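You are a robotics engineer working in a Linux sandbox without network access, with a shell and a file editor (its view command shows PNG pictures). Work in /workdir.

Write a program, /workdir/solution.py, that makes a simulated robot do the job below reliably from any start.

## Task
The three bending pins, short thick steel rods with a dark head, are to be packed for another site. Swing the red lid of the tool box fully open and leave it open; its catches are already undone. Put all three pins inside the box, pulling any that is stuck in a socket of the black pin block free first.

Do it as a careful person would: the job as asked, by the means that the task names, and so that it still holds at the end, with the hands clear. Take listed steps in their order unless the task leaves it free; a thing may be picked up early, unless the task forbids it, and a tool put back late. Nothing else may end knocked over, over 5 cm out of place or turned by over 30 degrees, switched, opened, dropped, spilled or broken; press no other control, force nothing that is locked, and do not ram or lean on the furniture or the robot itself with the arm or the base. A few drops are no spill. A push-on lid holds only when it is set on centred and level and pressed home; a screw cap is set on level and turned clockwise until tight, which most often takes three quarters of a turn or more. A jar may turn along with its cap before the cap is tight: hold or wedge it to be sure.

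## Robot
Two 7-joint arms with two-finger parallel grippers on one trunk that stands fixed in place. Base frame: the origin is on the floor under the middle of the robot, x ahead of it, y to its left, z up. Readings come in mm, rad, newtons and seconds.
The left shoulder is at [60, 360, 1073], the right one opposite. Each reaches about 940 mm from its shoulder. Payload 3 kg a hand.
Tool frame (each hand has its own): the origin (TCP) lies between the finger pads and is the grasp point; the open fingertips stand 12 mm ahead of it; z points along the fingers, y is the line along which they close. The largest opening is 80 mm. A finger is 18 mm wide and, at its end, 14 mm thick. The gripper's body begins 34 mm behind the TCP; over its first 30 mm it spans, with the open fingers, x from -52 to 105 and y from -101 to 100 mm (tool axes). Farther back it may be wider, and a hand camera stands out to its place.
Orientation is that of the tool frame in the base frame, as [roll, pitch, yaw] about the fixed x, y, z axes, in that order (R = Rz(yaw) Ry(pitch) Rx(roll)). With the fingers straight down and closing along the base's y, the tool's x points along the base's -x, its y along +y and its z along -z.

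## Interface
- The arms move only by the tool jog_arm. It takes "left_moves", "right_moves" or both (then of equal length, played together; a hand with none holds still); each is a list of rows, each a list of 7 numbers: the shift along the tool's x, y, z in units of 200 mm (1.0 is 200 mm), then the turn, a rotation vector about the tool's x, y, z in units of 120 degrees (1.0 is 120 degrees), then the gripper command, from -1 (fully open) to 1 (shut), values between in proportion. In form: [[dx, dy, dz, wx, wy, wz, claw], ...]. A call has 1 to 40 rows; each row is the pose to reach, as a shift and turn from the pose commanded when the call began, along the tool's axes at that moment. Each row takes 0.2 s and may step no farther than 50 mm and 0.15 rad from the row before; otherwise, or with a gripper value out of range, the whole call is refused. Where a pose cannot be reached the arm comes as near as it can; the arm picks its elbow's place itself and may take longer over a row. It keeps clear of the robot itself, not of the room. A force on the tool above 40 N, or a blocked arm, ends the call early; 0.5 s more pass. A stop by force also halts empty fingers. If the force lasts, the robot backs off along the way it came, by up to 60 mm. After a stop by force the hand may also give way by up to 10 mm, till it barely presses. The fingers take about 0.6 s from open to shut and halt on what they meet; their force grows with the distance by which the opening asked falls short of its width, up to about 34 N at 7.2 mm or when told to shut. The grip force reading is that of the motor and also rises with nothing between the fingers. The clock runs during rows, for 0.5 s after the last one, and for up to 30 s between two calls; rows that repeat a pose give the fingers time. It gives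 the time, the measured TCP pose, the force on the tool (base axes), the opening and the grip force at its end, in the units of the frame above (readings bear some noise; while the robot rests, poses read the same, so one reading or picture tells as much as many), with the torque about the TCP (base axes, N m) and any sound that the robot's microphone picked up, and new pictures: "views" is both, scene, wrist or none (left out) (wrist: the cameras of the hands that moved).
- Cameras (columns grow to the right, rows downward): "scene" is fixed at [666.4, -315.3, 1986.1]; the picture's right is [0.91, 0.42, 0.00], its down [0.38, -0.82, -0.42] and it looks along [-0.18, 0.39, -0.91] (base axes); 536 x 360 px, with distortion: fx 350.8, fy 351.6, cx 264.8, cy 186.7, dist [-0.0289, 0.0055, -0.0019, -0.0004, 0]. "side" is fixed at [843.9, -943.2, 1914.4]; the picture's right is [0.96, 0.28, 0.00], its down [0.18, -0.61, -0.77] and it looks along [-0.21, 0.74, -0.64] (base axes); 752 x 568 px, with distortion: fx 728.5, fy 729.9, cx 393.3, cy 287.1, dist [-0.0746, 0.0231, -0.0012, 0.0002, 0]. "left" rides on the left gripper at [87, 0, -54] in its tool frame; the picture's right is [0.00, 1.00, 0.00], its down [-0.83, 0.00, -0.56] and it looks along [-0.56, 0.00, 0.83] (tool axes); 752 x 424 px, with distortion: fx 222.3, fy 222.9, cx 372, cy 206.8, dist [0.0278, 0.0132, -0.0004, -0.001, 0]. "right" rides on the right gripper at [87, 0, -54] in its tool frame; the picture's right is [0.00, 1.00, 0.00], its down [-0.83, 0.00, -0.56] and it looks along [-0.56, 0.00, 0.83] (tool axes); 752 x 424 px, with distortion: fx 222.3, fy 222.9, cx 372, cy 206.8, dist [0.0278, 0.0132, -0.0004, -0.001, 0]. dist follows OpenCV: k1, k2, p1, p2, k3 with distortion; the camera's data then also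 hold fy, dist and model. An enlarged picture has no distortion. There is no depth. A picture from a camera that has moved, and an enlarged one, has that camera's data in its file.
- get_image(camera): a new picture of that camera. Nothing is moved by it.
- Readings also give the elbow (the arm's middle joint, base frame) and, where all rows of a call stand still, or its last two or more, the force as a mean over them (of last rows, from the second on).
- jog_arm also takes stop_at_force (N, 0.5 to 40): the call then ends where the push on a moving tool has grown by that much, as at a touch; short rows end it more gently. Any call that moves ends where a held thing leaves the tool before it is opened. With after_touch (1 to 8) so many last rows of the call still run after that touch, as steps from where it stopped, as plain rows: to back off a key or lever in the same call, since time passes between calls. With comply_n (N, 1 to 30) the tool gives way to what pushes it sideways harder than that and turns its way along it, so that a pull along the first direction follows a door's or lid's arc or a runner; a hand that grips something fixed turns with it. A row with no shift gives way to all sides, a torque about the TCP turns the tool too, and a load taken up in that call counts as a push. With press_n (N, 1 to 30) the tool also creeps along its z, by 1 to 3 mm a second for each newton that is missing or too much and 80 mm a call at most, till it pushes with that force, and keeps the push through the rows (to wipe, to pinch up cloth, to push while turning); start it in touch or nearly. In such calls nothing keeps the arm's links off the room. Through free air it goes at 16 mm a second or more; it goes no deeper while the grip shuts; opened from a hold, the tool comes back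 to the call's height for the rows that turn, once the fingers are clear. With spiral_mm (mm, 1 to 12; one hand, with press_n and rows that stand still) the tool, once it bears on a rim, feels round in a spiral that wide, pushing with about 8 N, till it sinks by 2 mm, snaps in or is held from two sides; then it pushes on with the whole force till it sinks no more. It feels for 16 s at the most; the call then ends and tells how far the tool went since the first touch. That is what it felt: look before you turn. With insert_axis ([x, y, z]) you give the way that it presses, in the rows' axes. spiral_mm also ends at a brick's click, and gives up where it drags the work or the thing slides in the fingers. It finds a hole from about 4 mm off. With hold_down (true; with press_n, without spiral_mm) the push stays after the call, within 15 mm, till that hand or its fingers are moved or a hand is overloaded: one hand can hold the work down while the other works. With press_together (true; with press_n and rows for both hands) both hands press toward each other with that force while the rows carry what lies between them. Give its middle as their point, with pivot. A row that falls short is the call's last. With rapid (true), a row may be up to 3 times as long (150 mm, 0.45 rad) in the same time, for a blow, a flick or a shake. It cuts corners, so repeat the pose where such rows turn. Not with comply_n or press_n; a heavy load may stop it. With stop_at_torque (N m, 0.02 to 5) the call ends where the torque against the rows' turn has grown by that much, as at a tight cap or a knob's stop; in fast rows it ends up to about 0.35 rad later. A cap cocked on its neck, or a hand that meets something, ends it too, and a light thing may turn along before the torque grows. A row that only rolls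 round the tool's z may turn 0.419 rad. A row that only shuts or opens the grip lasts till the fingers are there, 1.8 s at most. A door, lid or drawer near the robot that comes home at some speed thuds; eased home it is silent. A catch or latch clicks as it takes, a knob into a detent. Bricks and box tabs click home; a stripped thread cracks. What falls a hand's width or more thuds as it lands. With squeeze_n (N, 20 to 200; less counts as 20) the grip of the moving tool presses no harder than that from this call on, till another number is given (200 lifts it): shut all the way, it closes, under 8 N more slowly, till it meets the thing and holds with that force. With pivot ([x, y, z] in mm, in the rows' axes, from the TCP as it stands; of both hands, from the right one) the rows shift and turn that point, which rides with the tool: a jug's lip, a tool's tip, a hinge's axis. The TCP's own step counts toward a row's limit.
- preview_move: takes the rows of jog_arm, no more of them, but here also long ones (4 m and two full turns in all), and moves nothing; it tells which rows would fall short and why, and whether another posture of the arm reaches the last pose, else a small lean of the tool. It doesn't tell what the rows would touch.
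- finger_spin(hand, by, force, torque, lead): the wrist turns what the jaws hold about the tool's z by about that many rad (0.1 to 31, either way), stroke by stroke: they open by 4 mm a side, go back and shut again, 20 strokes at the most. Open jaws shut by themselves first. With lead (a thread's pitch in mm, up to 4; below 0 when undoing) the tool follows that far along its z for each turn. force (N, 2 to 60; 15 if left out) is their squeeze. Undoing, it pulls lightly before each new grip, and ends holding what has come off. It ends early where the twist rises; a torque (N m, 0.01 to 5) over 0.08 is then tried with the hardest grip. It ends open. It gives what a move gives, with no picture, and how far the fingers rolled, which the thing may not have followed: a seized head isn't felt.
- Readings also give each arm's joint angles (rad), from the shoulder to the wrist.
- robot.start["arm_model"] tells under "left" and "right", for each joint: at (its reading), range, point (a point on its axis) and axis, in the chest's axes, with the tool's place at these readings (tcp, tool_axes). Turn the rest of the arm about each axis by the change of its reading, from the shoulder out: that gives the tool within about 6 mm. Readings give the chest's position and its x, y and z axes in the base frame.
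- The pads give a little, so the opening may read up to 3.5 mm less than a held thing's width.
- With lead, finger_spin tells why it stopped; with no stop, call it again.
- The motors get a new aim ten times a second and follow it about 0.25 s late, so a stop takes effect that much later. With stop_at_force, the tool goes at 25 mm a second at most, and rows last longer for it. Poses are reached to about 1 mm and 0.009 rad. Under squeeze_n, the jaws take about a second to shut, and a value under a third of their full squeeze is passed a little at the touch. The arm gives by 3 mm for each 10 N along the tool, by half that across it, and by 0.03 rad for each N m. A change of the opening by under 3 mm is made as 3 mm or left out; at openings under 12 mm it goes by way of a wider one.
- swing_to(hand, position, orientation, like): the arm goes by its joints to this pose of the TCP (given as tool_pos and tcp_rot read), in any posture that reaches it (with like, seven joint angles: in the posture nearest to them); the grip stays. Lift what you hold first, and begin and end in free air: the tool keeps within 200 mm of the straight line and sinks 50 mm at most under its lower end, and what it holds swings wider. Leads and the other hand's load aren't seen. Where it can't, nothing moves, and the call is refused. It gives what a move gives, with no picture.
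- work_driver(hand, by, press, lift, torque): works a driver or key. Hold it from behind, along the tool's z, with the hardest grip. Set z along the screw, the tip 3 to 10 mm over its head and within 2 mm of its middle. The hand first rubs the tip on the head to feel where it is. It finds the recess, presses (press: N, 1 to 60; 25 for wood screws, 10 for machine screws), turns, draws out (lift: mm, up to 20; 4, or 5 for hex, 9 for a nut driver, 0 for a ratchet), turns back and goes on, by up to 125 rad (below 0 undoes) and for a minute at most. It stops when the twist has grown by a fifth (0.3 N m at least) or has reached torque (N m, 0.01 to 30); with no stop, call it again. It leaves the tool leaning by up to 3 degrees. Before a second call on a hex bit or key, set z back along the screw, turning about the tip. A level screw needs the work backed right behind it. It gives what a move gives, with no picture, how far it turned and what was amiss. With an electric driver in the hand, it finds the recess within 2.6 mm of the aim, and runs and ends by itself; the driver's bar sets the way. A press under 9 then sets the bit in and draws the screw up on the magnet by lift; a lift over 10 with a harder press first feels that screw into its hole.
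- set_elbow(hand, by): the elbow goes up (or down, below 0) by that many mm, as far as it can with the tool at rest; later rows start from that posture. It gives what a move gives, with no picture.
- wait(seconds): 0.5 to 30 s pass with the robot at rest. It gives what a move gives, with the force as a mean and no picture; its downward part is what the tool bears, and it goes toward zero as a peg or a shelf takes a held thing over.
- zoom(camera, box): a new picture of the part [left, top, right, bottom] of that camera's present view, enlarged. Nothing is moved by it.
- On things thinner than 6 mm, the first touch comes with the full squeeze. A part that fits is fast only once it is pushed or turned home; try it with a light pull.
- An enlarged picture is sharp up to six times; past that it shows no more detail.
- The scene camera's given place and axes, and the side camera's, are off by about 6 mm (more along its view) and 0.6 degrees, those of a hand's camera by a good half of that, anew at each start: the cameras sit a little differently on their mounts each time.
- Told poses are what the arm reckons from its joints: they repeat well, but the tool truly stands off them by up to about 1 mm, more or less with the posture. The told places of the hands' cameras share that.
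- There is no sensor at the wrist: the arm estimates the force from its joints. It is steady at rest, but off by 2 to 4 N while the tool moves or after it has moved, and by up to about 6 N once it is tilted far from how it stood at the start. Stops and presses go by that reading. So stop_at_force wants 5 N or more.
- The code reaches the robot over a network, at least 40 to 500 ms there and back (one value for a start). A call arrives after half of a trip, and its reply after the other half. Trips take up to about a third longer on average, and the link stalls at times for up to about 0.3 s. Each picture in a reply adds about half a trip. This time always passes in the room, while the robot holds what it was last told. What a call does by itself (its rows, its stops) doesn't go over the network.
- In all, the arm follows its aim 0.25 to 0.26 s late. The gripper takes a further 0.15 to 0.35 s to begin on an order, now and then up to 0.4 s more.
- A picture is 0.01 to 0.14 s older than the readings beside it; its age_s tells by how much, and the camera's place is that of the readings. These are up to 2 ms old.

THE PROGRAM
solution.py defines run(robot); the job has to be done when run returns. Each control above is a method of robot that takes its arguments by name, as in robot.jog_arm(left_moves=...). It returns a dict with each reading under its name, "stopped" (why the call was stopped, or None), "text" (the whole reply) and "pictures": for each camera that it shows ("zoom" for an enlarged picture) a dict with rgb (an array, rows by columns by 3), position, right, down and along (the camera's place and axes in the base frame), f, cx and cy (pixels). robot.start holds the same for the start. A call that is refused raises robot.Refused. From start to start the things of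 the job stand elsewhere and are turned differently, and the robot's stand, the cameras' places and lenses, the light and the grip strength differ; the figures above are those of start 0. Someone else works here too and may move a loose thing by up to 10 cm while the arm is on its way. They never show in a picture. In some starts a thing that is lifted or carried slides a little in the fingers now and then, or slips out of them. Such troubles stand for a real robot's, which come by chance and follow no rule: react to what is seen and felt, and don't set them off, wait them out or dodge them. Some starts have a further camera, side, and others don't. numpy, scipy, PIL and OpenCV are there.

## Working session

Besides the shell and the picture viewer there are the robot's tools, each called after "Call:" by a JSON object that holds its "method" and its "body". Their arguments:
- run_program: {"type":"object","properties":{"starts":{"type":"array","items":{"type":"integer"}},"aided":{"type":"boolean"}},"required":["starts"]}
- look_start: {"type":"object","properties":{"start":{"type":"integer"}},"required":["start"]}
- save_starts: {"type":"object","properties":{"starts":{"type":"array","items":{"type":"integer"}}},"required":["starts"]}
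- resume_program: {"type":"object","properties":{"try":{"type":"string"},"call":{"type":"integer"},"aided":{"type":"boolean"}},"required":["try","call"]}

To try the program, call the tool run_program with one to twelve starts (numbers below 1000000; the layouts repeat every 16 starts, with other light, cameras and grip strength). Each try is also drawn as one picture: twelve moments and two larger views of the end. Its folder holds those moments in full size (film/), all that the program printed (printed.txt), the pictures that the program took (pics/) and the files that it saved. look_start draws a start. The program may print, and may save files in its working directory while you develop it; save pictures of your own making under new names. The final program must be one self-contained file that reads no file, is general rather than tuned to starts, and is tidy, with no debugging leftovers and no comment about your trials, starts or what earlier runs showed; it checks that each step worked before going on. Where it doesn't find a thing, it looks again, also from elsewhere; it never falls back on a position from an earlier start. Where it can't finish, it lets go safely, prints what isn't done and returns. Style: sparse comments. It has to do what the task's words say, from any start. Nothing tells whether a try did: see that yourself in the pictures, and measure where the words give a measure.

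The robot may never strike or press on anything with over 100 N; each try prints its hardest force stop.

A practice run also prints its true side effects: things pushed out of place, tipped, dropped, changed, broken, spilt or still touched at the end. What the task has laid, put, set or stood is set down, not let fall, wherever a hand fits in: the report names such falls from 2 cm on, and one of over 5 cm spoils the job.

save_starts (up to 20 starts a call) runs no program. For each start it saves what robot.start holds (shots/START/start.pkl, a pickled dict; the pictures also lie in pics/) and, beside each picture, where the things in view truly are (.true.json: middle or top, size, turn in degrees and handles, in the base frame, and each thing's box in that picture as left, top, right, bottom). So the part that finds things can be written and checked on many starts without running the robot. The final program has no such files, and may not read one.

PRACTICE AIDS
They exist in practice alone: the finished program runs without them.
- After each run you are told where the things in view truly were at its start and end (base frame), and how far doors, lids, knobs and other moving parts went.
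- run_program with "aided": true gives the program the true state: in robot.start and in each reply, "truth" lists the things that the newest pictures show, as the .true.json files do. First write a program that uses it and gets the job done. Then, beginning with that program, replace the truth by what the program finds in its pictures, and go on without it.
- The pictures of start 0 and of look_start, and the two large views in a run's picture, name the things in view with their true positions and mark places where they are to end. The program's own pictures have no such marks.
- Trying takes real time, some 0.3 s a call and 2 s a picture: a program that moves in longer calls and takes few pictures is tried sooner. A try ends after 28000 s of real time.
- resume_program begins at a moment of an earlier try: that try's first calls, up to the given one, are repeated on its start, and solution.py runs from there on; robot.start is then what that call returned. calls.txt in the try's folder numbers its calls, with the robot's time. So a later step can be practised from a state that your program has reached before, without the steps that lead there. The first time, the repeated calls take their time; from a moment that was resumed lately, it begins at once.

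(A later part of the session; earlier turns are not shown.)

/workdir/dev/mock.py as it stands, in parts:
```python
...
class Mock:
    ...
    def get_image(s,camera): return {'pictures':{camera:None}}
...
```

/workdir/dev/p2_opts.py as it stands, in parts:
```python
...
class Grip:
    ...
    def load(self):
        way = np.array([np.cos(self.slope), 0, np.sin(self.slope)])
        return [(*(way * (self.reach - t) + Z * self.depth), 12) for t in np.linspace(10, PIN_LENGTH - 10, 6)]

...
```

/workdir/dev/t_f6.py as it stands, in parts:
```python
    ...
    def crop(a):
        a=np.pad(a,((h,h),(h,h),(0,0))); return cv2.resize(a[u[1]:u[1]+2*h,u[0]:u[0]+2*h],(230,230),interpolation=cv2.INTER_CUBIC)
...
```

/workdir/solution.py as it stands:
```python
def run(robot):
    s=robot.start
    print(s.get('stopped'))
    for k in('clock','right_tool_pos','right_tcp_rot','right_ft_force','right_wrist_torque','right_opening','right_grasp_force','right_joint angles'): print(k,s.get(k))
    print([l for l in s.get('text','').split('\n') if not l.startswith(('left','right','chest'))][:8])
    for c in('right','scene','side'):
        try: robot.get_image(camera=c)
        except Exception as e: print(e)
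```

View /tmp/a.png

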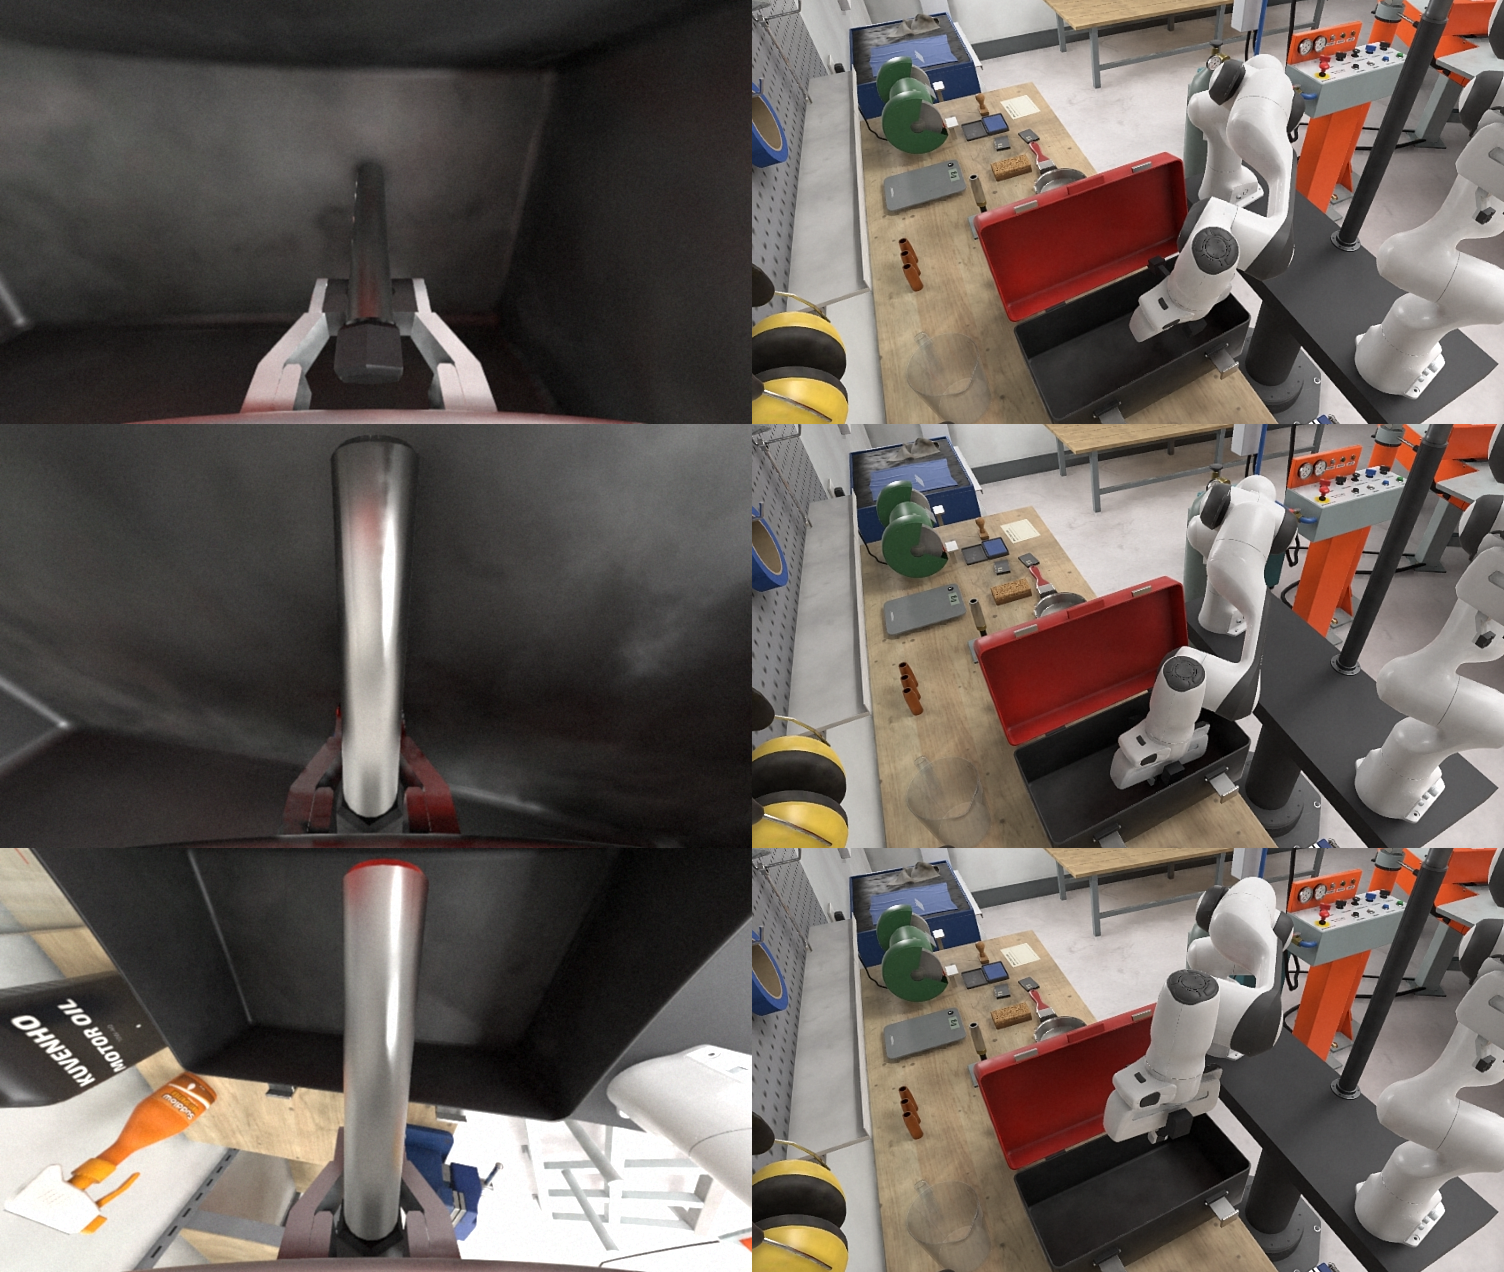

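View /workdir/runs/030_start314/film.png

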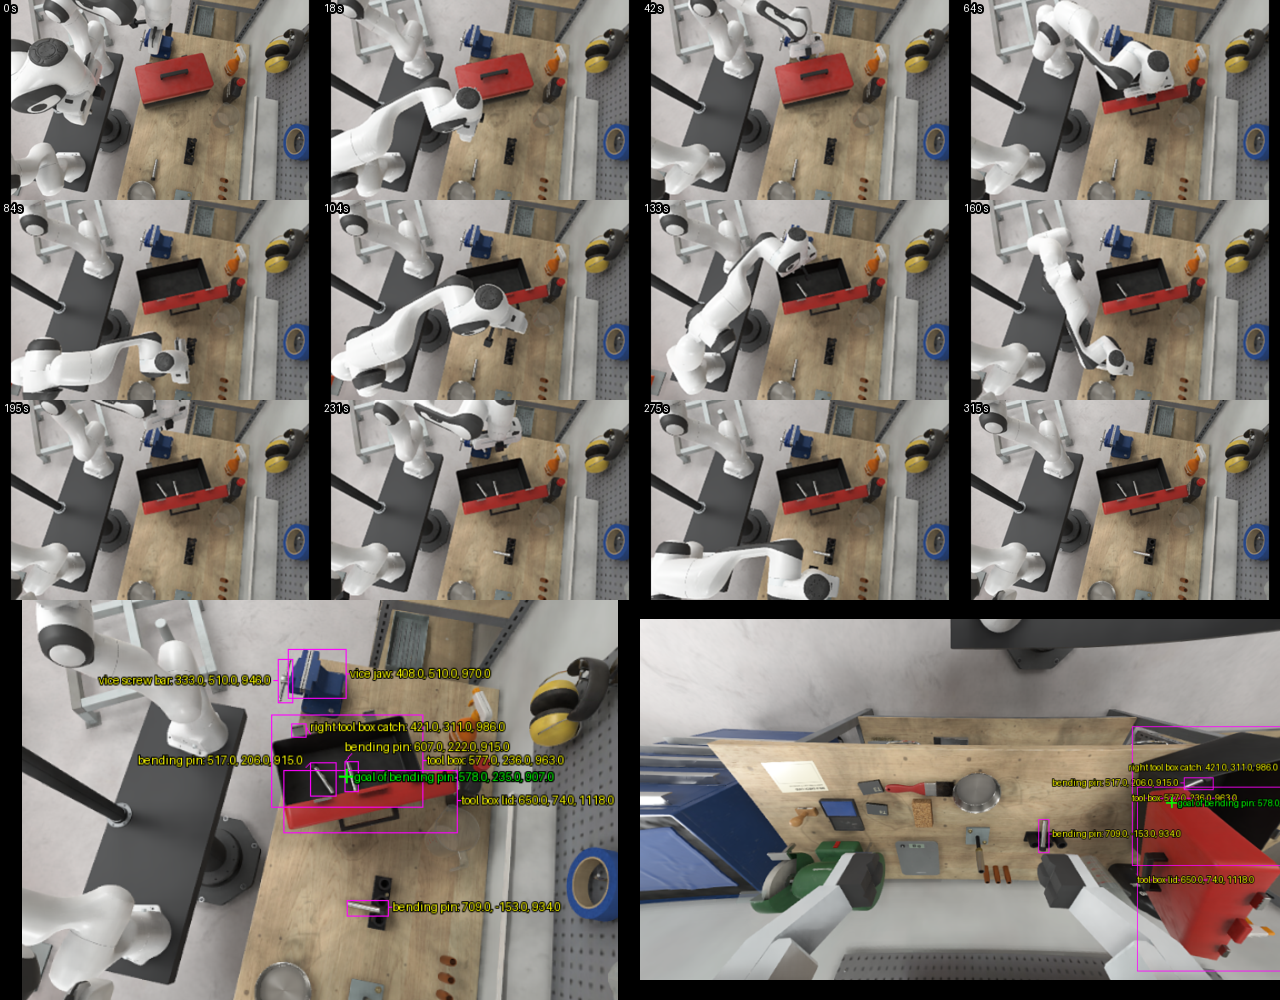

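```bash
cd /workdir/runs/030_start314 && sed -n 60,128p calls.txt | awk '{printf "%s:%s:%s  ",$1,$2,$4}'; ls pics/*.png | tr '\n' ' '
```

```text
60:151.0:get_image  61:154.6:jog_arm  62:154.8:get_image  63:157.8:jog_arm  64:159.8:jog_arm  65:162.5:jog_arm  66:167.0:swing_to  67:168.4:swing_to  68:170.6:swing_to  69:172.2:swing_to  70:172.3:get_image  71:180.6:jog_arm  72:184.2:jog_arm  73:187.5:jog_arm  74:187.7:get_image  75:195.4:swing_to  76:196.9:swing_to  77:199.5:swing_to  78:201.2:swing_to  79:202.7:swing_to  80:204.6:jog_arm  81:204.8:get_image  82:207.2:jog_arm  83:207.4:get_image  84:210.1:jog_arm  85:212.3:jog_arm  86:215.2:jog_arm  87:219.3:swing_to  88:220.6:swing_to  89:222.6:swing_to  90:224.2:swing_to  91:226.7:swing_to  92:228.1:swing_to  93:231.3:jog_arm  94:231.5:get_image  95:233.5:swing_to  96:235.7:swing_to  97:237.4:swing_to  98:239.0:swing_to  99:241.3:jog_arm  100:241.5:get_image  101:244.0:swing_to  102:246.0:swing_to  103:246.2:get_image  104:250.3:swing_to  105:252.6:swing_to  106:254.8:swing_to  107:255.0:get_image  108:259.1:swing_to  109:261.1:swing_to  110:261.3:get_image  111:266.1:swing_to  112:266.3:get_image  113:272.4:swing_to  114:274.6:swing_to  115:274.8:get_image  116:280.4:swing_to  117:282.5:swing_to  118:282.7:get_image  119:287.7:swing_to  120:289.8:swing_to  121:290.0:get_image  122:296.2:swing_to  123:299.1:swing_to  124:301.0:swing_to  125:301.2:get_image  126:308.3:swing_to  127:308.5:get_image  128:315.3:swing_to  pics/000_left.png pics/000_right.png pics/000_scene.png pics/000_side.png pics/005_left.png pics/010_right.png pics/013_right.png pics/020_left.png pics/022_left.png pics/039_left.png pics/047_right.png pics/050_right.png pics/061_right.png pics/067_right.png pics/080_left.png pics/082_left.png pics/092_left.png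 pics/097_left.png pics/105_right.png pics/108_right.png pics/121_left.png pics/127_right.png pics/131_right.png pics/135_right.png pics/139_right.png pics/141_right.png pics/145_right.png pics/148_right.png pics/152_right.png pics/156_left.png pics/159_left.png 
```

```bash
cd /workdir/dev && cat t_slips.py; python3 t_slips.py 2>&1 | cut -c1-200 | tail -70; ls ../runs | cut -c1-3 | uniq -c | tr '\n' ' '
```

```text
import pickle,glob,numpy as np
np.set_printoptions(precision=0,suppress=True,linewidth=200)
tot=0;N=0;carries=0
for d in sorted(glob.glob('/workdir/runs/0*')):
    if d.split('/')[-1]<'009' or not glob.glob(d+'/log.pkl'): continue
    L=pickle.load(open(d+'/log.pkl','rb'))['log']; prev=L[0][3]; N+=1; n=0; held=None
    for i,(name,st,kw,rep,cpu) in enumerate(L):
        h=kw.get('hand') or ('left' if 'left_moves' in kw else 'right')
        if h+'_opening' not in rep or name=='get_image': continue
        if 'pick/set_fingers' in st and 14<rep[h+'_opening']<29: held=(rep['clock'],np.array(rep[h+'_tool_pos'])); n+=1; carries+=1
        if 14<prev[h+'_opening']<29 and rep[h+'_opening']<10:
            end=None
            for x in L[i:]:
                if x[0]=='get_image' and 'truth' in x[3]:
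                    P=[tuple(int(v) for v in o['centre']) for o in x[3]['truth'] if o['name']=='bending pin']
                    if len(P)==3: end=[p for p in P if p[2]!=965 and p[2] not in(914,915) and p not in known]; break
            print(d.split('/')[-1],'carry',n,h[0],st.split('/')[3:5],f"t {prev['clock']-held[0]:.1f}..{rep['clock']-held[0]:.1f}",held[1],np.array(prev[h+'_tool_pos']),np.array(rep[h+'_tool_pos']),end)
        if name!='get_image': prev=rep
        known=[]
print(N,carries)
009_start208 carry 2 r ['lay', 'travel'] t 4.5..6.4 [ 620. -222.  914.] [ 607. -216.  967.] [ 642. -156. 1001.] [(627, -161, 911)]
009_start211 carry 1 l ['pick', 'pull_free'] t 0.0..1.7 [ 570. -263.  918.] [ 570. -263.  918.] [ 570. -263.  951.] [(575, -266, 911)]
009_start211 carry 2 r ['lay', 'jog'] t 36.7..39.5 [748. -79. 995.] [ 625. -150. 1056.] [ 626. -150.  996.] None
009_start213 carry 3 r ['pick', 'pull_free'] t 0.0..2.3 [ 570. -322.  914.] [ 570. -322.  914.] [ 570. -322.  963.] [(604, -312, 911)]
010_start219 carry 1 r ['lay', 'travel'] t 5.4..6.6 [ 570. -310.  914.] [ 588. -322.  963.] [ 574. -220. 1018.] [(642, -210, 911)]
010_start222 carry 3 l ['lay', 'travel'] t 6.0..7.4 [ 569. -268.  916.] [ 532. -200. 1142.] [ 556. -154. 1167.] [(560, -20, 911)]
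010_start222 carry 4 l ['pick', 'pull_free'] t 0.0..3.0 [566. -26. 914.] [566. -26. 914.] [567. -26. 964.] [(558, -8, 911)]
011_start224 carry 2 r ['pick', 'pull_free'] t 0.0..2.5 [ 700. -247.  914.] [ 700. -247.  914.] [ 700. -247.  961.] [(703, -234, 911)]
011_start230 carry 5 l ['lay', 'travel'] t 2.6..5.8 [ 584. -142.  916.] [ 585. -142.  966.] [ 591. -161. 1101.] [(688, -275, 911)]
011_start230 carry 7 l ['lay', 'travel'] t 2.5..5.7 [ 579. -157.  914.] [ 579. -157.  964.] [ 533. -204. 1098.] [(538, -181, 911)]
011_start234 carry 2 l ['pick', 'pull_free'] t 0.0..1.7 [ 570. -269.  915.] [ 570. -269.  915.] [ 570. -269.  948.] [(572, -267, 911)]
011_start243 carry 3 l ['pick', 'pull_free'] t 0.0..1.6 [ 573. -183.  916.] [ 573. -183.  916.] [ 574. -183.  939.] [(580, -180, 910)]
018_start1054 carry 2 l ['lay', 'travel'] t 2.9..6.6 [ 748. -181.  996.] [ 748. -180. 1050.] [ 617. -226. 1268.] [(539, 177, 11), (570, -267, 911)]
018_start1057 carry 1 r ['lay', 'travel'] t 5.7..7.2 [ 521. -260.  914.] [ 516. -239. 1020.] [ 490. -163. 1054.] [(366, -163, 911)]
018_start8 carry 2 l ['pick', 'pull_free'] t 0.0..1.8 [ 570. -279.  920.] [ 570. -279.  920.] [ 570. -280.  954.] [(579, -264, 911)]
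019_start1104 carry 1 r ['pick', 'pull_free'] t 0.0..2.4 [ 619. -226.  913.] [ 619. -226.  913.] [ 619. -226.  962.] [(641, -213, 911)]
020_start1120 carry 2 r ['pick', 'pull_free'] t 0.0..2.7 [ 620. -226.  914.] [ 620. -226.  914.] [ 620. -226.  964.] [(622, -212, 911)]
020_start1133 carry 1 r ['pick', 'pull_free'] t 0.0..1.6 [ 664. -303.  914.] [ 664. -303.  914.] [ 665. -302.  941.] [(663, -295, 910)]
020_start1133 carry 4 r ['pick', 'pull_free'] t 0.0..2.8 [ 558. -245.  915.] [ 558. -245.  915.] [ 558. -244.  964.] [(549, -255, 911), (663, -295, 910)]
020_start1133 carry 5 l ['pick', 'pull_free'] t 0.0..2.4 [ 542. -252.  917.] [ 542. -252.  917.] [ 542. -252.  960.] [(558, -230, 911), (663, -295, 910)]
020_start1133 carry 8 l ['lay', 'travel'] t 2.7..6.7 [ 593. -190.  917.] [ 594. -189.  967.] [ 562. -177. 1204.] [(527, -332, 911)]
020_start1133 carry 9 r ['pick', 'pull_free'] t 0.0..2.7 [ 536. -333.  923.] [ 536. -333.  923.] [ 534. -331.  968.] [(516, -322, 911)]
021_start1133 carry 2 r ['pick', 'pull_free'] t 0.0..2.5 [ 536. -330.  927.] [ 536. -330.  927.] [ 536. -329.  970.] [(531, -332, 910)]
026_start1140 carry 3 r ['lay', 'travel'] t 2.6..5.6 [ 521. -211.  914.] [ 521. -211.  964.] [ 549. -102.  984.] [(665, -44, 936), (547, -106, 911)]
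026_start1140 carry 4 r ['lay', 'travel'] t 4.6..6.0 [549. -99. 914.] [560. -89. 965.] [ 576.  -27. 1017.] [(665, -44, 936), (577, -31, 911)]
026_start1145 carry 4 r ['fetch_pin', 'pick'] t 0.0..2.1 [ 478. -226.  914.] [ 478. -226.  914.] [ 478. -224.  948.] [(634, -189, 911), (481, -224, 911)]
026_start1145 carry 5 l ['lay', 'travel'] t 2.8..6.8 [ 476. -228.  914.] [ 475. -228.  964.] [ 464. -179. 1042.] [(634, -189, 911), (465, -173, 911)]
027_start1153 carry 2 r ['fetch_pin', 'pick'] t 0.0..1.5 [ 520. -276.  914.] [ 520. -276.  914.] [ 520. -276.  940.] [(609, -267, 911), (518, -267, 911)]
027_start1153 carry 5 l ['fetch_pin', 'pick'] t 0.0..1.4 [ 517. -277.  916.] [ 517. -277.  916.] [ 517. -278.  941.] [(519, -268, 910)]
028_start1201 carry 3 r ['fetch_pin', 'pick'] t 0.0..1.8 [ 520. -261.  914.] [ 520. -261.  914.] [ 520. -261.  940.] [(521, -267, 911)]
97 387
      1 002       1 003       1 004       1 005       4 006       8 009      10 010      12 011      12 012      10 018      12 019      12 020       1 021       1 022       1 023      12 024       1 025       8 026       3 027       2 028       4 029      12 030       1 031       1 032       1 033 
```

```bash
cd /workdir/dev && python3 - <<'E'
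import pickle
L=pickle.load(open('/workdir/runs/029_start1170/log.pkl','rb'))['log']
for i,(name,st,kw,rep,cpu) in enumerate(L):
    if name=='get_image' and 'lay' in st:
        print(i,st,[o for o in rep['truth'] if o['name']=='bending pin']); print(rep['pictures'], rep.keys()); break
E
cat replay.py | head -60
```

```text
43 do/attempt/next_step/lay/view [{'name': 'bending pin', 'centre': [698.0, -180.0, 965.0], 'size': [26.0, 23.0, 115.0], 'yaw': 0.0, 'tilt': 0, 'foot_top_z': [908.0, 1023.0]}, {'name': 'bending pin', 'centre': [698.0, -80.0, 965.0], 'size': [26.0, 23.0, 115.0], 'yaw': 0.0, 'tilt': 0, 'foot_top_z': [908.0, 1023.0]}, {'name': 'bending pin', 'centre': [469.0, 127.0, 1099.0], 'size': [26.0, 23.0, 115.0], 'yaw': 69.0, 'tilt': 89, 'foot_top_z': [1086.0, 1111.0]}]
{'right': {'position': array([ 544.8,   98.4, 1155. ]), 'right': array([-0.3577, -0.9338,  0.0027]), 'down': array([-0.7718,  0.2973,  0.562 ]), 'along': array([-0.5256,  0.199 , -0.8271]), 'f': 222.3, 'cx': 372.0, 'cy': 206.8, 'fy': 222.9, 'dist': array([ 0.0278,  0.0132, -0.0004, -0.001 ,  0.    ]), 'model': 'radial', 'age_s': 0.051}} dict_keys(['stopped', 'text', 'taken', 'truth', 'pictures'])
import pickle,glob,os,cv2,sys,numpy as np,time
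np.set_printoptions(precision=2,suppress=True,linewidth=170)
class Halt(BaseException): pass
class Replay:
    class Refused(Exception): pass
    def __init__(s,d,stop):
        d='/workdir/runs/'+d; s.L=pickle.load(open(d+'/log.pkl','rb'))['log']; s.stop=stop; s.i=0
        files=[f for f in sorted(glob.glob(d+'/pics/*.png'),key=lambda f:int(os.path.basename(f).split('_')[0])) if not os.path.basename(f).startswith('000_')]
        for i,(name,st,kw,rep,cpu) in enumerate(s.L):
            for cam,p in rep.get('pictures',{}).items():
                f=f'{d}/pics/000_{cam}.png' if i==0 and len(rep['pictures'])>2 else files.pop(0)
                if i<=stop: p['rgb']=cv2.imread(f)[:,:,::-1].copy()
        s.start=s.L[0][3]
    def __getattr__(s,name):
        def g(**kw):
            s.i+=1
            if s.i>s.stop: raise Halt
            n,st,k,rep,cpu=s.L[s.i]; assert n==name,(s.i,n,name)
            if 'refused' in rep: raise s.Refused(rep['refused'])
            if name=='swing_to' and s.i+2<len(s.L) and s.L[s.i+1][0]=='jog_arm' and s.L[s.i+1][1].endswith('swing/g'): s.i+=2; rep=s.L[s.i][3]
            return rep
        return g
def replay(d,stop,halt_in=None):
    """Job as it was after call stop; halts at the next call or on entering the method halt_in."""
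    import types
    m=types.ModuleType('sol'); sys.modules['sol']=m; G=m.__dict__
    exec(open(f'/workdir/runs/{d}/solution.py').read(),G)
    R=Replay(d,stop); job=G['Job'](R)
    if halt_in:
        f=getattr(G['Job'],halt_in)
        def h(self,*a,**k):
            if R.i>=stop: raise Halt
            return f(self,*a,**k)
        setattr(G['Job'],halt_in,h)
    try: job.do()
    except Halt: pass
    if halt_in: setattr(G['Job'],halt_in,f)
    return job,G
```

```bash
cd /workdir/dev && cat > t_droop.py <<'E'
import pickle,glob,numpy as np
from scipy.spatial.transform import Rotation as Ro
np.set_printoptions(precision=0,suppress=True,linewidth=200)
rows=[]
for d in sorted(glob.glob('/workdir/runs/0*')):
    if d.split('/')[-1]<'009' or not glob.glob(d+'/log.pkl'): continue
    L=pickle.load(open(d+'/log.pkl','rb'))['log']; last=L[0][3]; pick=None
    for i,(name,st,kw,rep,cpu) in enumerate(L):
        h=kw.get('hand') or kw.get('camera') or ('left' if 'left_moves' in kw else 'right')
        if h+'_opening' in rep:
            last=rep
            if 'pick/set_fingers' in st and 14<rep[h+'_opening']<29:
                R=Ro.from_euler('xyz',rep[h+'_tcp_rot']).as_matrix(); p=np.array(rep[h+'_tool_pos'])
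                pick=(p[2]>960,np.degrees(np.arccos(-R[2,2])),p[2],rep['clock'])
        if name=='get_image' and st.endswith('lay/view') and 'truth' in rep and 14<last[h+'_opening']<29 and pick:
            p=np.array(last[h+'_tool_pos']); R=Ro.from_euler('xyz',last[h+'_tcp_rot']).as_matrix()
            P=[o for o in rep['truth'] if o['name']=='bending pin' and np.linalg.norm(np.array(o['centre'])-p)<70]
            if not P: continue
            o=P[0]; c=(np.array(o['centre'])-p)@R; pitch=np.degrees(np.arcsin(R[2,0]))
            dip=90-min(o['tilt'],180-o['tilt'])
            nxt=L[i+1][3]
            rows.append((d.split('/')[-1],i,h[0],pick[0],round(pick[1]),round(pick[2]),round(pitch),dip,c,last[h+'_grasp_force'],last[h+'_opening'],nxt.get('stopped'),nxt.get(h+'_opening')))
pickle.dump(rows,open('droop.pkl','wb'))
print(len(rows))
for st in(True,False):
    print('standing' if st else 'lying')
    rr=[r for r in rows if r[3]==st]
    for r in rr:
        exp=(90-r[4]) if st else None
        if st:
            droop=r[7]+r[6]-exp
            if abs(droop)>4 or r[11]: print(r[0],r[1],r[2],'lean',r[4],'z',r[5],'pitch',r[6],'dip',r[7],'droop',droop,r[8],'F',r[9],r[10],str(r[11])[:30],r[12])
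        elif r[7]>4 and abs(r[7]+r[6]-r[4])>4 and abs(r[7]-r[6]-r[4])>4 or r[11]: print(r[0],r[1],r[2],'lean',r[4],'pitch',r[6],'dip',r[7],r[8],'F',r[9],r[10],str(r[11])[:30],r[12])
    print(len(rr),'forces',np.percentile([r[9] for r in rr],[0,5,25,50,75,100]))
E
python3 t_droop.py | cut -c1-170
```

```text
248
standing
010_start221 102 r lean 35 z 995 pitch 7 dip 48 droop 0 [17. -0. 26.] F 25.7 18.8 stopped in row 30 (right hand) 18.6
010_start221 106 r lean 35 z 995 pitch 7 dip 7 droop -41 [27. -1. 10.] F 25.8 18.6 stopped in row 30 (right hand) 18.6
010_start221 110 r lean 35 z 995 pitch 7 dip 7 droop -41 [27.  0.  9.] F 26.0 18.6 None 18.3
122 forces [20. 21. 25. 31. 40. 45.]
lying
010_start211 49 l lean 15 pitch 0 dip 11 [ 6. -0. 13.] F 38.0 17.9 stopped in row 25 (left hand): 17.9
011_start230 48 l lean 31 pitch 0 dip 35 [ 8. -0. 21.] F 41.0 18.0 stopped in row 28 (left hand): 18.0
011_start230 90 l lean 12 pitch 0 dip 7 [11. -0.  8.] F 41.4 18.0 None 18.0
126 forces [19. 21. 26. 32. 39. 46.]
```

```bash
cd /workdir && cat > solution.py <<'E'
import numpy as np
def run(robot):
    s=robot.start
    print(s.get('stopped'),[(k[6:],s.get(k)) for k in('right_tool_pos','right_tcp_rot','right_ft_force','right_opening','right_grasp_force')])
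    robot.get_image(camera='right')
E
```

```text
(no output)
```

Call:
{"method": "resume_program", "body": {"try": "030_start317", "call": 41}}

```text
start 317: the program ran to its end; ended at 94 s after 1 calls; force stops 0; side effects: pin is still touched; picture: runs/034_start317/film.png
truly, at the start (base frame, mm): tool box lid middle [621.0, 146.0, 1067.0], turned to -0.0 degrees (shut 0.0, open 105.0); bending pin middle [798.0, -180.0, 965.0], turned 0.0 degrees; tool box middle [621.0, 145.0, 963.0], turned -177.0 degrees; bending pin middle [798.0, -80.0, 965.0], turned 0.0 degrees; bending pin middle [620.0, -267.0, 910.0], turned 0.0 degrees
truly, at the end (base frame, mm): tool box lid middle [632.0, -33.0, 1118.0], turned to 105.0 degrees (shut 0.0, open 105.0); bending pin middle [798.0, -181.0, 1020.0], turned 0.0 degrees; tool box middle [623.0, 144.0, 963.0], turned -177.0 degrees; bending pin middle [798.0, -80.0, 965.0], turned 0.0 degrees; bending pin middle [620.0, -267.0, 910.0], turned 0.0 degrees; spattered gas nozzle middle [798.0, -390.0, 1022.0], turned 0.0 degrees; copper gas nozzle middle [998.0, -250.0, 936.0], turned 0.0 degrees; copper gas nozzle middle [998.0, -295.0, 936.0], turned 0.0 degrees; copper gas nozzle middle [998.0, -340.0, 936.0], turned 0.0 degrees; measuring jug middle [958.0, 70.0, 972.0], turned -70.0 degrees; steel parts dish middle [578.0, -410.0, 921.0], turned 0.0 degrees; sanding block middle [678.0, -590.0, 915.0], turned 0.0 degrees; vice screw bar middle [383.0, 510.0, 946.0], turned to -0.0 degrees (shut 0.0, open 200.0); vice jaw middle [458.0, 510.0, 970.0], slid to -0.0 (shut 0.0, open 80.0)
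truly, parts that move: tool box lid turns from 0 (shut) to 105 (open) degrees: -0 at the start, -0 to 105 on the way, 105 at the end; right tool box catch turns from 0 (shut) to 90 (open) degrees: 90 at the start, 90 to 90 on the way, 90 at the end; left tool box catch turns from 0 (shut) to 90 (open) degrees: 90 at the start, 90 to 90 on the way, 90 at the end; vice jaw slides from 0 (shut) to 80 (open) mm: -0 at the start, -0 to -0 on the way, -0 at the end; vice screw bar turns from 0 (shut) to 200 (open) degrees: -0 at the start, -0 to -0 on the way, -0 at the end; anti-spatter spray bottle trigger turns from 0 (shut) to 20 (open) degrees: -0 at the start, -0 to -0 on the way, -0 at the end
None [('tool_pos', [796.8, -182.8, 1049.7]), ('tcp_rot', [3.14, 0.436, -2.883]), ('ft_force', [-0.8, 0.7, -4.7]), ('opening', 18.7), ('grasp_force', 20.7)]
```

Call:
{"method": "resume_program", "body": {"try": "030_start317", "call": 43}}

```text
start 317: the program ran to its end; ended at 101 s after 1 calls; force stops 0; side effects: pin is still touched; picture: runs/035_start317/film.png
truly, at the start (base frame, mm): tool box lid middle [621.0, 146.0, 1067.0], turned to -0.0 degrees (shut 0.0, open 105.0); bending pin middle [798.0, -180.0, 965.0], turned 0.0 degrees; tool box middle [621.0, 145.0, 963.0], turned -177.0 degrees; bending pin middle [798.0, -80.0, 965.0], turned 0.0 degrees; bending pin middle [620.0, -267.0, 910.0], turned 0.0 degrees
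truly, at the end (base frame, mm): tool box lid middle [632.0, -33.0, 1118.0], turned to 105.0 degrees (shut 0.0, open 105.0); bending pin middle [724.0, -191.0, 1127.0], turned 11.0 degrees; tool box middle [623.0, 144.0, 963.0], turned -177.0 degrees; bending pin middle [798.0, -80.0, 965.0], turned 0.0 degrees; bending pin middle [620.0, -267.0, 910.0], turned 0.0 degrees; spattered gas nozzle middle [798.0, -390.0, 1022.0], turned 0.0 degrees; copper gas nozzle middle [998.0, -250.0, 936.0], turned 0.0 degrees; steel parts dish middle [578.0, -410.0, 921.0], turned 0.0 degrees; copper gas nozzle middle [998.0, -295.0, 936.0], turned 0.0 degrees; copper gas nozzle middle [998.0, -340.0, 936.0], turned 0.0 degrees; measuring jug middle [958.0, 70.0, 972.0], turned -70.0 degrees; vice screw bar middle [383.0, 510.0, 946.0], turned to -0.0 degrees (shut 0.0, open 200.0); vice jaw middle [458.0, 510.0, 970.0], slid to -0.0 (shut 0.0, open 80.0); masking tape middle [1053.0, -85.0, 1444.0], turned 80.0 degrees
truly, parts that move: tool box lid turns from 0 (shut) to 105 (open) degrees: -0 at the start, -0 to 105 on the way, 105 at the end; vice screw bar turns from 0 (shut) to 200 (open) degrees: -0 at the start, -0 to -0 on the way, -0 at the end; vice jaw slides from 0 (shut) to 80 (open) mm: -0 at the start, -0 to -0 on the way, -0 at the end
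None [('tool_pos', [725.8, -190.1, 1155.4]), ('tcp_rot', [-3.11, 0.3, -2.679]), ('ft_force', [-2.1, 0.6, -4.0]), ('opening', 18.7), ('grasp_force', 20.7)]
```

```bash
cd /workdir/runs && python3 - <<'E'
from PIL import Image
import glob
fs=[sorted(glob.glob(f'{d}_start317/pics/*_right.png'))[-1] for d in('034','035')]+['030_start317/pics/062_right.png','030_start317/pics/067_right.png']
fs+=['030_start314/pics/061_right.png','030_start314/pics/121_left.png']
W=Image.new('RGB',(250*6,424))
for k,f in enumerate(fs): W.paste(Image.open(f).convert('RGB').crop((247,0,497,424)),(250*k,0))
W.save('/tmp/a.png')
E
```

```text
(no output)
```

View /tmp/a.png

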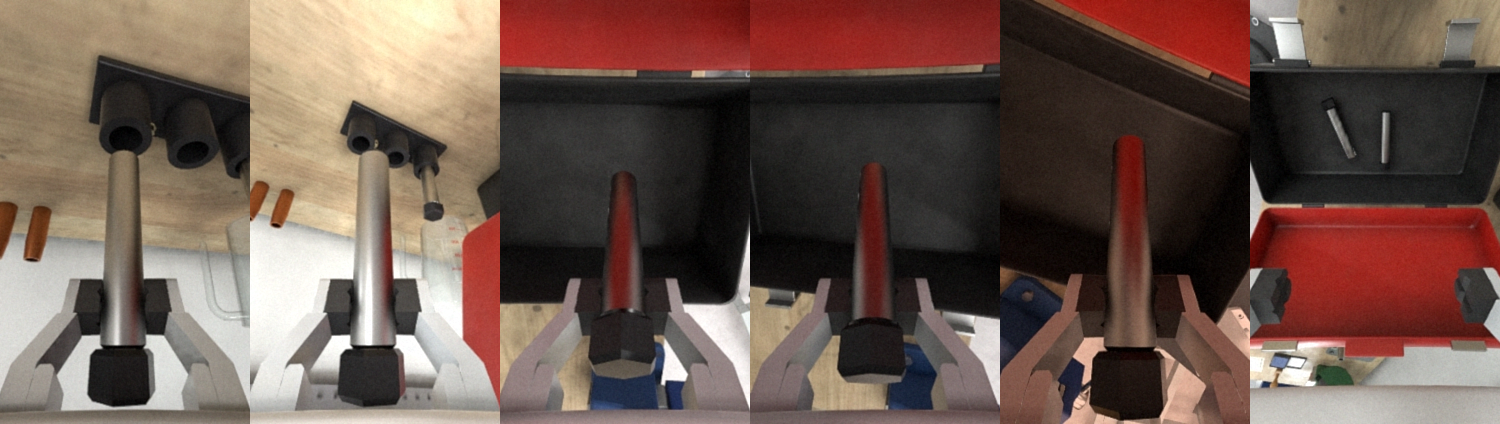

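```bash
cd /workdir/runs && python3 - <<'E'
from PIL import Image
import json,numpy as np
fs=['127_right','131_right','135_right','139_right','141_right','145_right']
W=Image.new('RGB',(1500,1000))
for k,f in enumerate(fs):
    j=json.load(open(f'030_start314/pics/{f}.json')); d=np.array([709,-153,934])-j['position']
    u=j['cx']+j['f']*(d@j['right'])/(d@j['along']); v=j['cy']+j['f']*(d@j['down'])/(d@j['along'])
    print(f,j['position'],round(u),round(v))
    W.paste(Image.open(f'030_start314/pics/{f}.png').convert('RGB').crop((int(u)-83,int(v)-83,int(u)+83,int(v)+83)).resize((498,498),Image.BICUBIC),(500*(k%3),500*(k//3)))
W.save('/tmp/a.png')
E
```

```text
127_right [433.0, -174.6, 1294.3] 383 220
131_right [601.2, -342.4, 1294.8] 312 182
135_right [542.8, -17.7, 1294.1] 433 179
139_right [451.8, -329.4, 1294.5] 461 212
141_right [432.2, -60.3, 1294.3] 327 219
145_right [639.8, -366.6, 1295.2] 335 193
```

View /tmp/a.png

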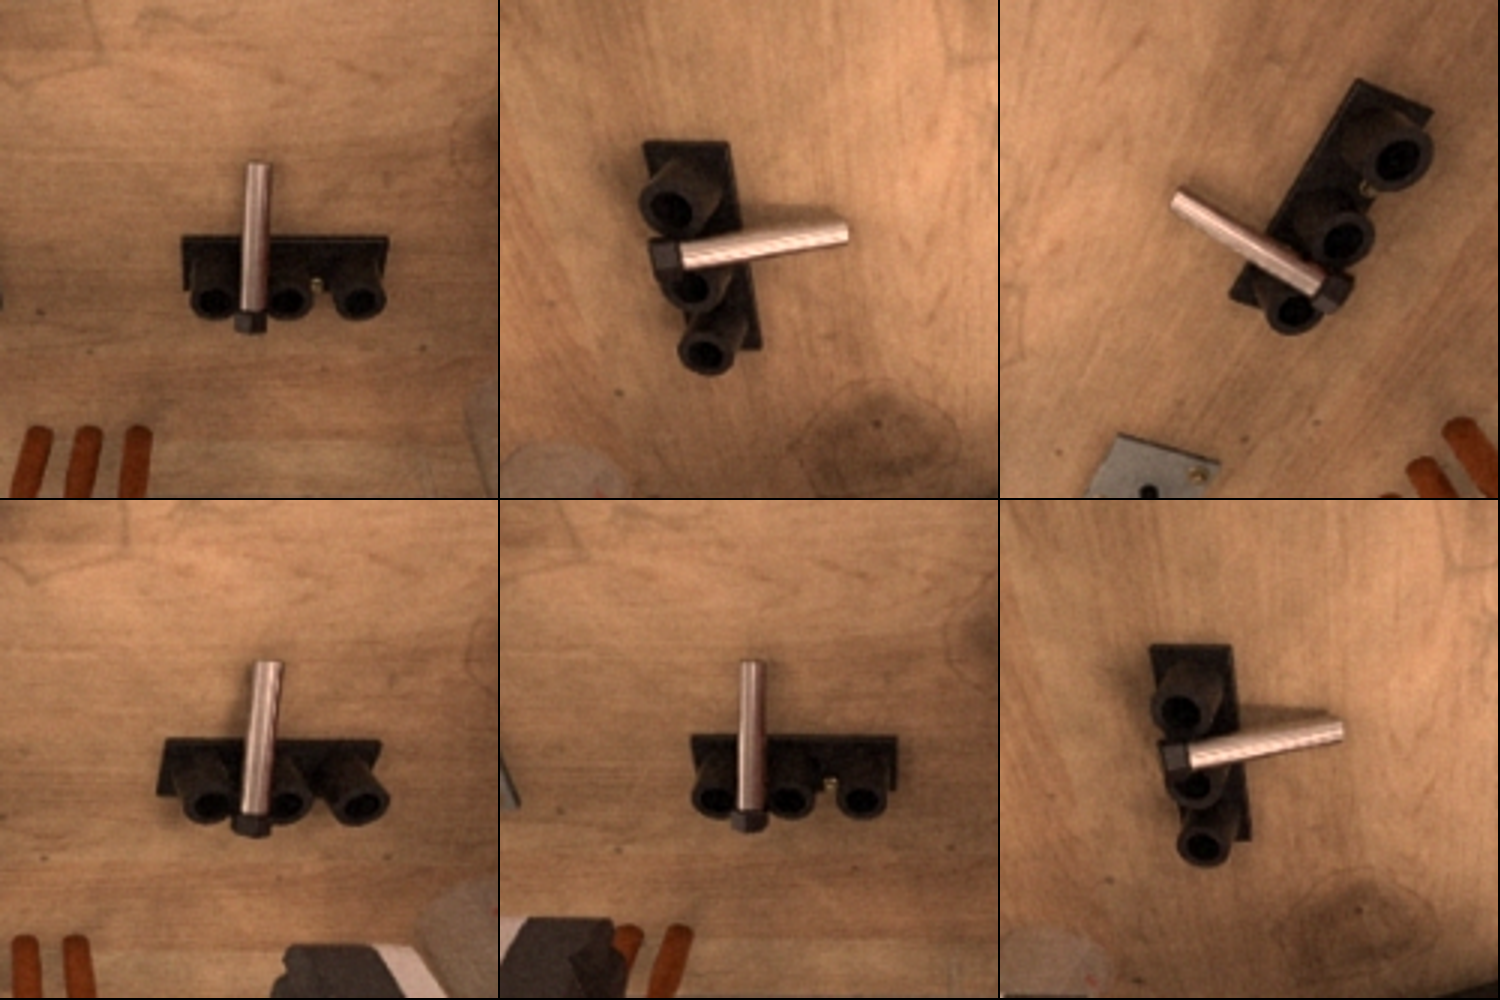

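```bash
cd /workdir/dev && grep -n -i -B2 -A8 "pin" truth_eyes.py | head -70; cat t_cand4.py; python3 - <<'E'
import pickle
L=pickle.load(open('/workdir/runs/026_start1140/log.pkl','rb'))['log']
for i,(name,st,kw,rep,cpu) in enumerate(L):
    if name=='get_image':
        P=[(o['centre'],o['yaw'],o['tilt']) for o in rep['truth'] if o['name']=='bending pin' and 920<o['centre'][2]<960]
        if P: print(i,st[-30:],P)
E
```

```text
2-    def __init__(self,rig): self.rig=rig; self.known={}; self.note(rig.robot.start)
3-    def note(self,rep):
4:        for n in('tool box lid','bending pin'):
5-            t=[o for o in rep['truth'] if o['name']==n]
6-            if t: self.known[n]=t
7-    def view(self,arm):
8-        r=self.rig.robot.get_image(camera=arm.side); self.note(r); return r
9-    def spot_box(self,views=()):
10-        lid=self.known['tool box lid'][0]; ax=unit(lid['axis']); n=np.cross(Z,ax)
11-        if lid['now']<1: n=unit((np.array(lid['handles'][0])-lid['pivot'])*[1,1,0])
12-        o=np.array(lid['pivot'])+n*105.5; o[2]=900
13-        return Box(o,np.arctan2(n[1],n[0]),LID_OPEN if lid['now']>90 else 0.)
14-    def fit_box(self,views,guess,close=False): return self.spot_box()
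15:    def pins(self,views):
16-        seen={}
17-        for v in views:
18-            for o in v['truth']:
19:                if o['name']=='bending pin': seen[tuple(o['centre'])]=o
20-        out=[]
21-        for c,o in seen.items():
22-            way=-Z if o['tilt']<30 else heading((o['yaw']+90)*DEG)
23-            for q in self.rig.loose+self.rig.packed:
24-                if o['tilt']>30 and not q.upright and np.linalg.norm(q.middle-c)<25: way=q.way
25:            out.append(Pin(np.array(c)-way*57.5+Z*(o['tilt']>30),way))
26-        return out
27:    def find_pins(self,views,box,block):
28:        pins=[p for p in self.pins(views) if not box.holds(p.middle)]; up=[p for p in pins if p.upright]
29-        if block is None: block=Block(np.array([*np.mean([p.top for p in up],0)[:2],900]),np.pi/2)
30:        return block,pins
31:    def refind_pin(self,view,pin,block):
32:        c=[p for p in self.pins([view]) if np.linalg.norm(p.middle-pin.middle)<15]
33:        return Pin(c[0].middle-pin.way*57.5,pin.way) if c else None
34:    def pins_in_box(self,views,box): return [p for p in self.pins(views) if box.holds(p.middle)]
35-    def free_spots(self,box,loose):
36-        b=self.rig.block.origin; out=[]
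37-        for x in np.arange(-260,-90,30):
38-            for y in np.arange(-100,400,30):
39-                p=b+[x,y,0]
40-                if distance_to(p[None]+Z*50,box.solids()+sum([q.solids() for q in loose],[]))[0]>85 and not box.holds(p): out.append(p)
41-        return out
src=open('/workdir/dev/t_cand2.py').read()
a=src.index('def feats'); b=src.index('out=[]\nfor r,g')
src=src[:a]+'''def feats(views,screens,centre,half,true,kind,e):
    P=lying_pins(views,screens[:-1] if blk is not None else screens,Block(np.array([*blk[:2],900.]),np.pi/2) if blk is not None else None,centre,half)
    if blk is None: return []
    P=[p for p in P if p.middle[0]<blk[0]+110]
    for p in P:
        if min([np.linalg.norm(c-p.middle) for c in true],default=999)>12: print('FALSE',e['run'],e['i'],kind,p.middle-blk)
    for c in true:
        if min([np.linalg.norm(c-p.middle) for p in P],default=999)>12 and not tbox(e).covers(c) and (np.abs(c-centre)[:2]<half).all(): print('MISS',e['run'],e['i'],kind,c-blk)
    return [1]
'''+src[b:].replace("pickle.dump(out,open(f'cands{sys.argv[1]}.pkl','wb')); ","")
exec(src)
52 find_box/look_at_box/look/view [([665.0, -44.0, 936.0], -110.0, 62)]
56 pins/look_over_bench/look/view [([665.0, -44.0, 936.0], -110.0, 62)]
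58 pins/look_over_bench/look/view [([665.0, -44.0, 936.0], -110.0, 62)]
61 pins/look_over_bench/look/view [([665.0, -44.0, 936.0], -110.0, 62)]
67 pins/look_over_bench/look/view [([665.0, -44.0, 936.0], -110.0, 62)]
70 pins/look_over_bench/look/view [([665.0, -44.0, 936.0], -110.0, 62)]
73 pins/look_over_bench/look/view [([665.0, -44.0, 936.0], -110.0, 62)]
76 pins/look_over_bench/look/view [([665.0, -44.0, 936.0], -110.0, 62)]
78 pins/look_over_bench/look/view [([665.0, -44.0, 936.0], -110.0, 62)]
82 pins/look_over_bench/look/view [([665.0, -44.0, 936.0], -110.0, 62)]
85 pins/look_over_bench/look/view [([665.0, -44.0, 936.0], -110.0, 62)]
90 fetch_pin/pick/aim_at_pin/view [([665.0, -44.0, 936.0], -110.0, 62)]
92 fetch_pin/pick/aim_at_pin/view [([665.0, -44.0, 936.0], -110.0, 62)]
99 do/attempt/next_step/lay/view [([665.0, -44.0, 936.0], -110.0, 62)]
103 do/attempt/next_step/lay/view [([665.0, -44.0, 936.0], -110.0, 62)]
107 pins/look_over_bench/look/view [([665.0, -44.0, 936.0], -110.0, 62)]
109 pins/look_over_bench/look/view [([665.0, -44.0, 936.0], -110.0, 62)]
112 pins/look_over_bench/look/view [([665.0, -44.0, 936.0], -110.0, 62)]
115 pins/look_over_bench/look/view [([665.0, -44.0, 936.0], -110.0, 62)]
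117 pins/look_over_bench/look/view [([665.0, -44.0, 936.0], -110.0, 62)]
121 pins/look_over_bench/look/view [([665.0, -44.0, 936.0], -110.0, 62)]
124 pins/look_over_bench/look/view [([665.0, -44.0, 936.0], -110.0, 62)]
129 fetch_pin/pick/aim_at_pin/view [([665.0, -44.0, 936.0], -110.0, 62)]
131 fetch_pin/pick/aim_at_pin/view [([665.0, -44.0, 936.0], -110.0, 62)]
141 find_box/look_at_box/look/view [([665.0, -44.0, 936.0], -110.0, 62)]
145 pins/look_over_bench/look/view [([665.0, -44.0, 936.0], -110.0, 62)]
147 pins/look_over_bench/look/view [([665.0, -44.0, 936.0], -110.0, 62)]
150 pins/look_over_bench/look/view [([665.0, -44.0, 936.0], -110.0, 62)]
155 pins/look_over_bench/look/view [([665.0, -44.0, 936.0], -110.0, 62)]
157 pins/look_over_bench/look/view [([665.0, -44.0, 936.0], -110.0, 62)]
160 pins/look_over_bench/look/view [([665.0, -44.0, 936.0], -110.0, 62)]
163 pins/look_over_bench/look/view [([665.0, -44.0, 936.0], -110.0, 62)]
165 pins/look_over_bench/look/view [([665.0, -44.0, 936.0], -110.0, 62)]
169 pins/look_over_bench/look/view [([665.0, -44.0, 936.0], -110.0, 62)]
171 pins/look_over_bench/look/view [([665.0, -44.0, 936.0], -110.0, 62)]
177 fetch_pin/pick/aim_at_pin/view [([665.0, -44.0, 936.0], -110.0, 62)]
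179 fetch_pin/pick/aim_at_pin/view [([665.0, -44.0, 936.0], -110.0, 62)]
191 find_box/look_at_box/look/view [([665.0, -44.0, 936.0], -110.0, 62)]
195 pins/look_over_bench/look/view [([665.0, -44.0, 936.0], -110.0, 62)]
199 pins/look_over_bench/look/view [([665.0, -44.0, 936.0], -110.0, 62)]
203 pins/look_over_bench/look/view [([665.0, -44.0, 936.0], -110.0, 62)]
208 pins/look_over_bench/look/view [([665.0, -44.0, 936.0], -110.0, 62)]
210 pins/look_over_bench/look/view [([665.0, -44.0, 936.0], -110.0, 62)]
213 pins/look_over_bench/look/view [([665.0, -44.0, 936.0], -110.0, 62)]
216 pins/look_over_bench/look/view [([665.0, -44.0, 936.0], -110.0, 62)]
218 pins/look_over_bench/look/view [([665.0, -44.0, 936.0], -110.0, 62)]
222 pins/look_over_bench/look/view [([665.0, -44.0, 936.0], -110.0, 62)]
224 pins/look_over_bench/look/view [([665.0, -44.0, 936.0], -110.0, 62)]
230 fetch_pin/pick/aim_at_pin/view [([665.0, -44.0, 936.0], -110.0, 62)]
232 fetch_pin/pick/aim_at_pin/view [([665.0, -44.0, 936.0], -110.0, 62)]
240 do/attempt/next_step/lay/view [([665.0, -44.0, 936.0], -110.0, 62)]
246 pins/look_over_bench/look/view [([665.0, -44.0, 936.0], -110.0, 62)]
248 pins/look_over_bench/look/view [([665.0, -44.0, 936.0], -110.0, 62)]
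251 pins/look_over_bench/look/view [([665.0, -44.0, 936.0], -110.0, 62)]
254 pins/look_over_bench/look/view [([665.0, -44.0, 936.0], -110.0, 62)]
256 pins/look_over_bench/look/view [([665.0, -44.0, 936.0], -110.0, 62)]
261 pins/look_over_bench/look/view [([665.0, -44.0, 936.0], -110.0, 62)]
263 pins/look_over_bench/look/view [([665.0, -44.0, 936.0], -110.0, 62)]
269 fetch_pin/pick/aim_at_pin/view [([665.0, -44.0, 936.0], -110.0, 62)]
271 fetch_pin/pick/aim_at_pin/view [([665.0, -44.0, 936.0], -110.0, 62)]
284 find_box/look_at_box/look/view [([665.0, -44.0, 936.0], -110.0, 62)]
288 pins/look_over_bench/look/view [([665.0, -44.0, 936.0], -110.0, 62)]
290 pins/look_over_bench/look/view [([665.0, -44.0, 936.0], -110.0, 62)]
293 pins/look_over_bench/look/view [([665.0, -44.0, 936.0], -110.0, 62)]
299 pins/look_over_bench/look/view [([665.0, -44.0, 936.0], -110.0, 62)]
301 pins/look_over_bench/look/view [([665.0, -44.0, 936.0], -110.0, 62)]
304 pins/look_over_bench/look/view [([665.0, -44.0, 936.0], -110.0, 62)]
307 pins/look_over_bench/look/view [([665.0, -44.0, 936.0], -110.0, 62)]
309 pins/look_over_bench/look/view [([665.0, -44.0, 936.0], -110.0, 62)]
313 pins/look_over_bench/look/view [([665.0, -44.0, 936.0], -110.0, 62)]
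315 pins/look_over_bench/look/view [([665.0, -44.0, 936.0], -110.0, 62)]
321 fetch_pin/pick/aim_at_pin/view [([665.0, -44.0, 936.0], -110.0, 62)]
323 fetch_pin/pick/aim_at_pin/view [([665.0, -44.0, 936.0], -110.0, 62)]
330 do/attempt/next_step/lay/view [([665.0, -44.0, 936.0], -110.0, 62)]
334 do/attempt/next_step/lay/view [([665.0, -44.0, 936.0], -110.0, 62)]
342 find_box/look_at_box/look/view [([665.0, -44.0, 936.0], -110.0, 62)]
347 pins/look_over_bench/look/view [([665.0, -44.0, 936.0], -110.0, 62)]
350 pins/look_over_bench/look/view [([665.0, -44.0, 936.0], -110.0, 62)]
353 pins/look_over_bench/look/view [([665.0, -44.0, 936.0], -110.0, 62)]
356 pins/look_over_bench/look/view [([665.0, -44.0, 936.0], -110.0, 62)]
359 pins/look_over_bench/look/view [([665.0, -44.0, 936.0], -110.0, 62)]
364 pins/look_over_bench/look/view [([665.0, -44.0, 936.0], -110.0, 62)]
366 pins/look_over_bench/look/view [([665.0, -44.0, 936.0], -110.0, 62)]
```

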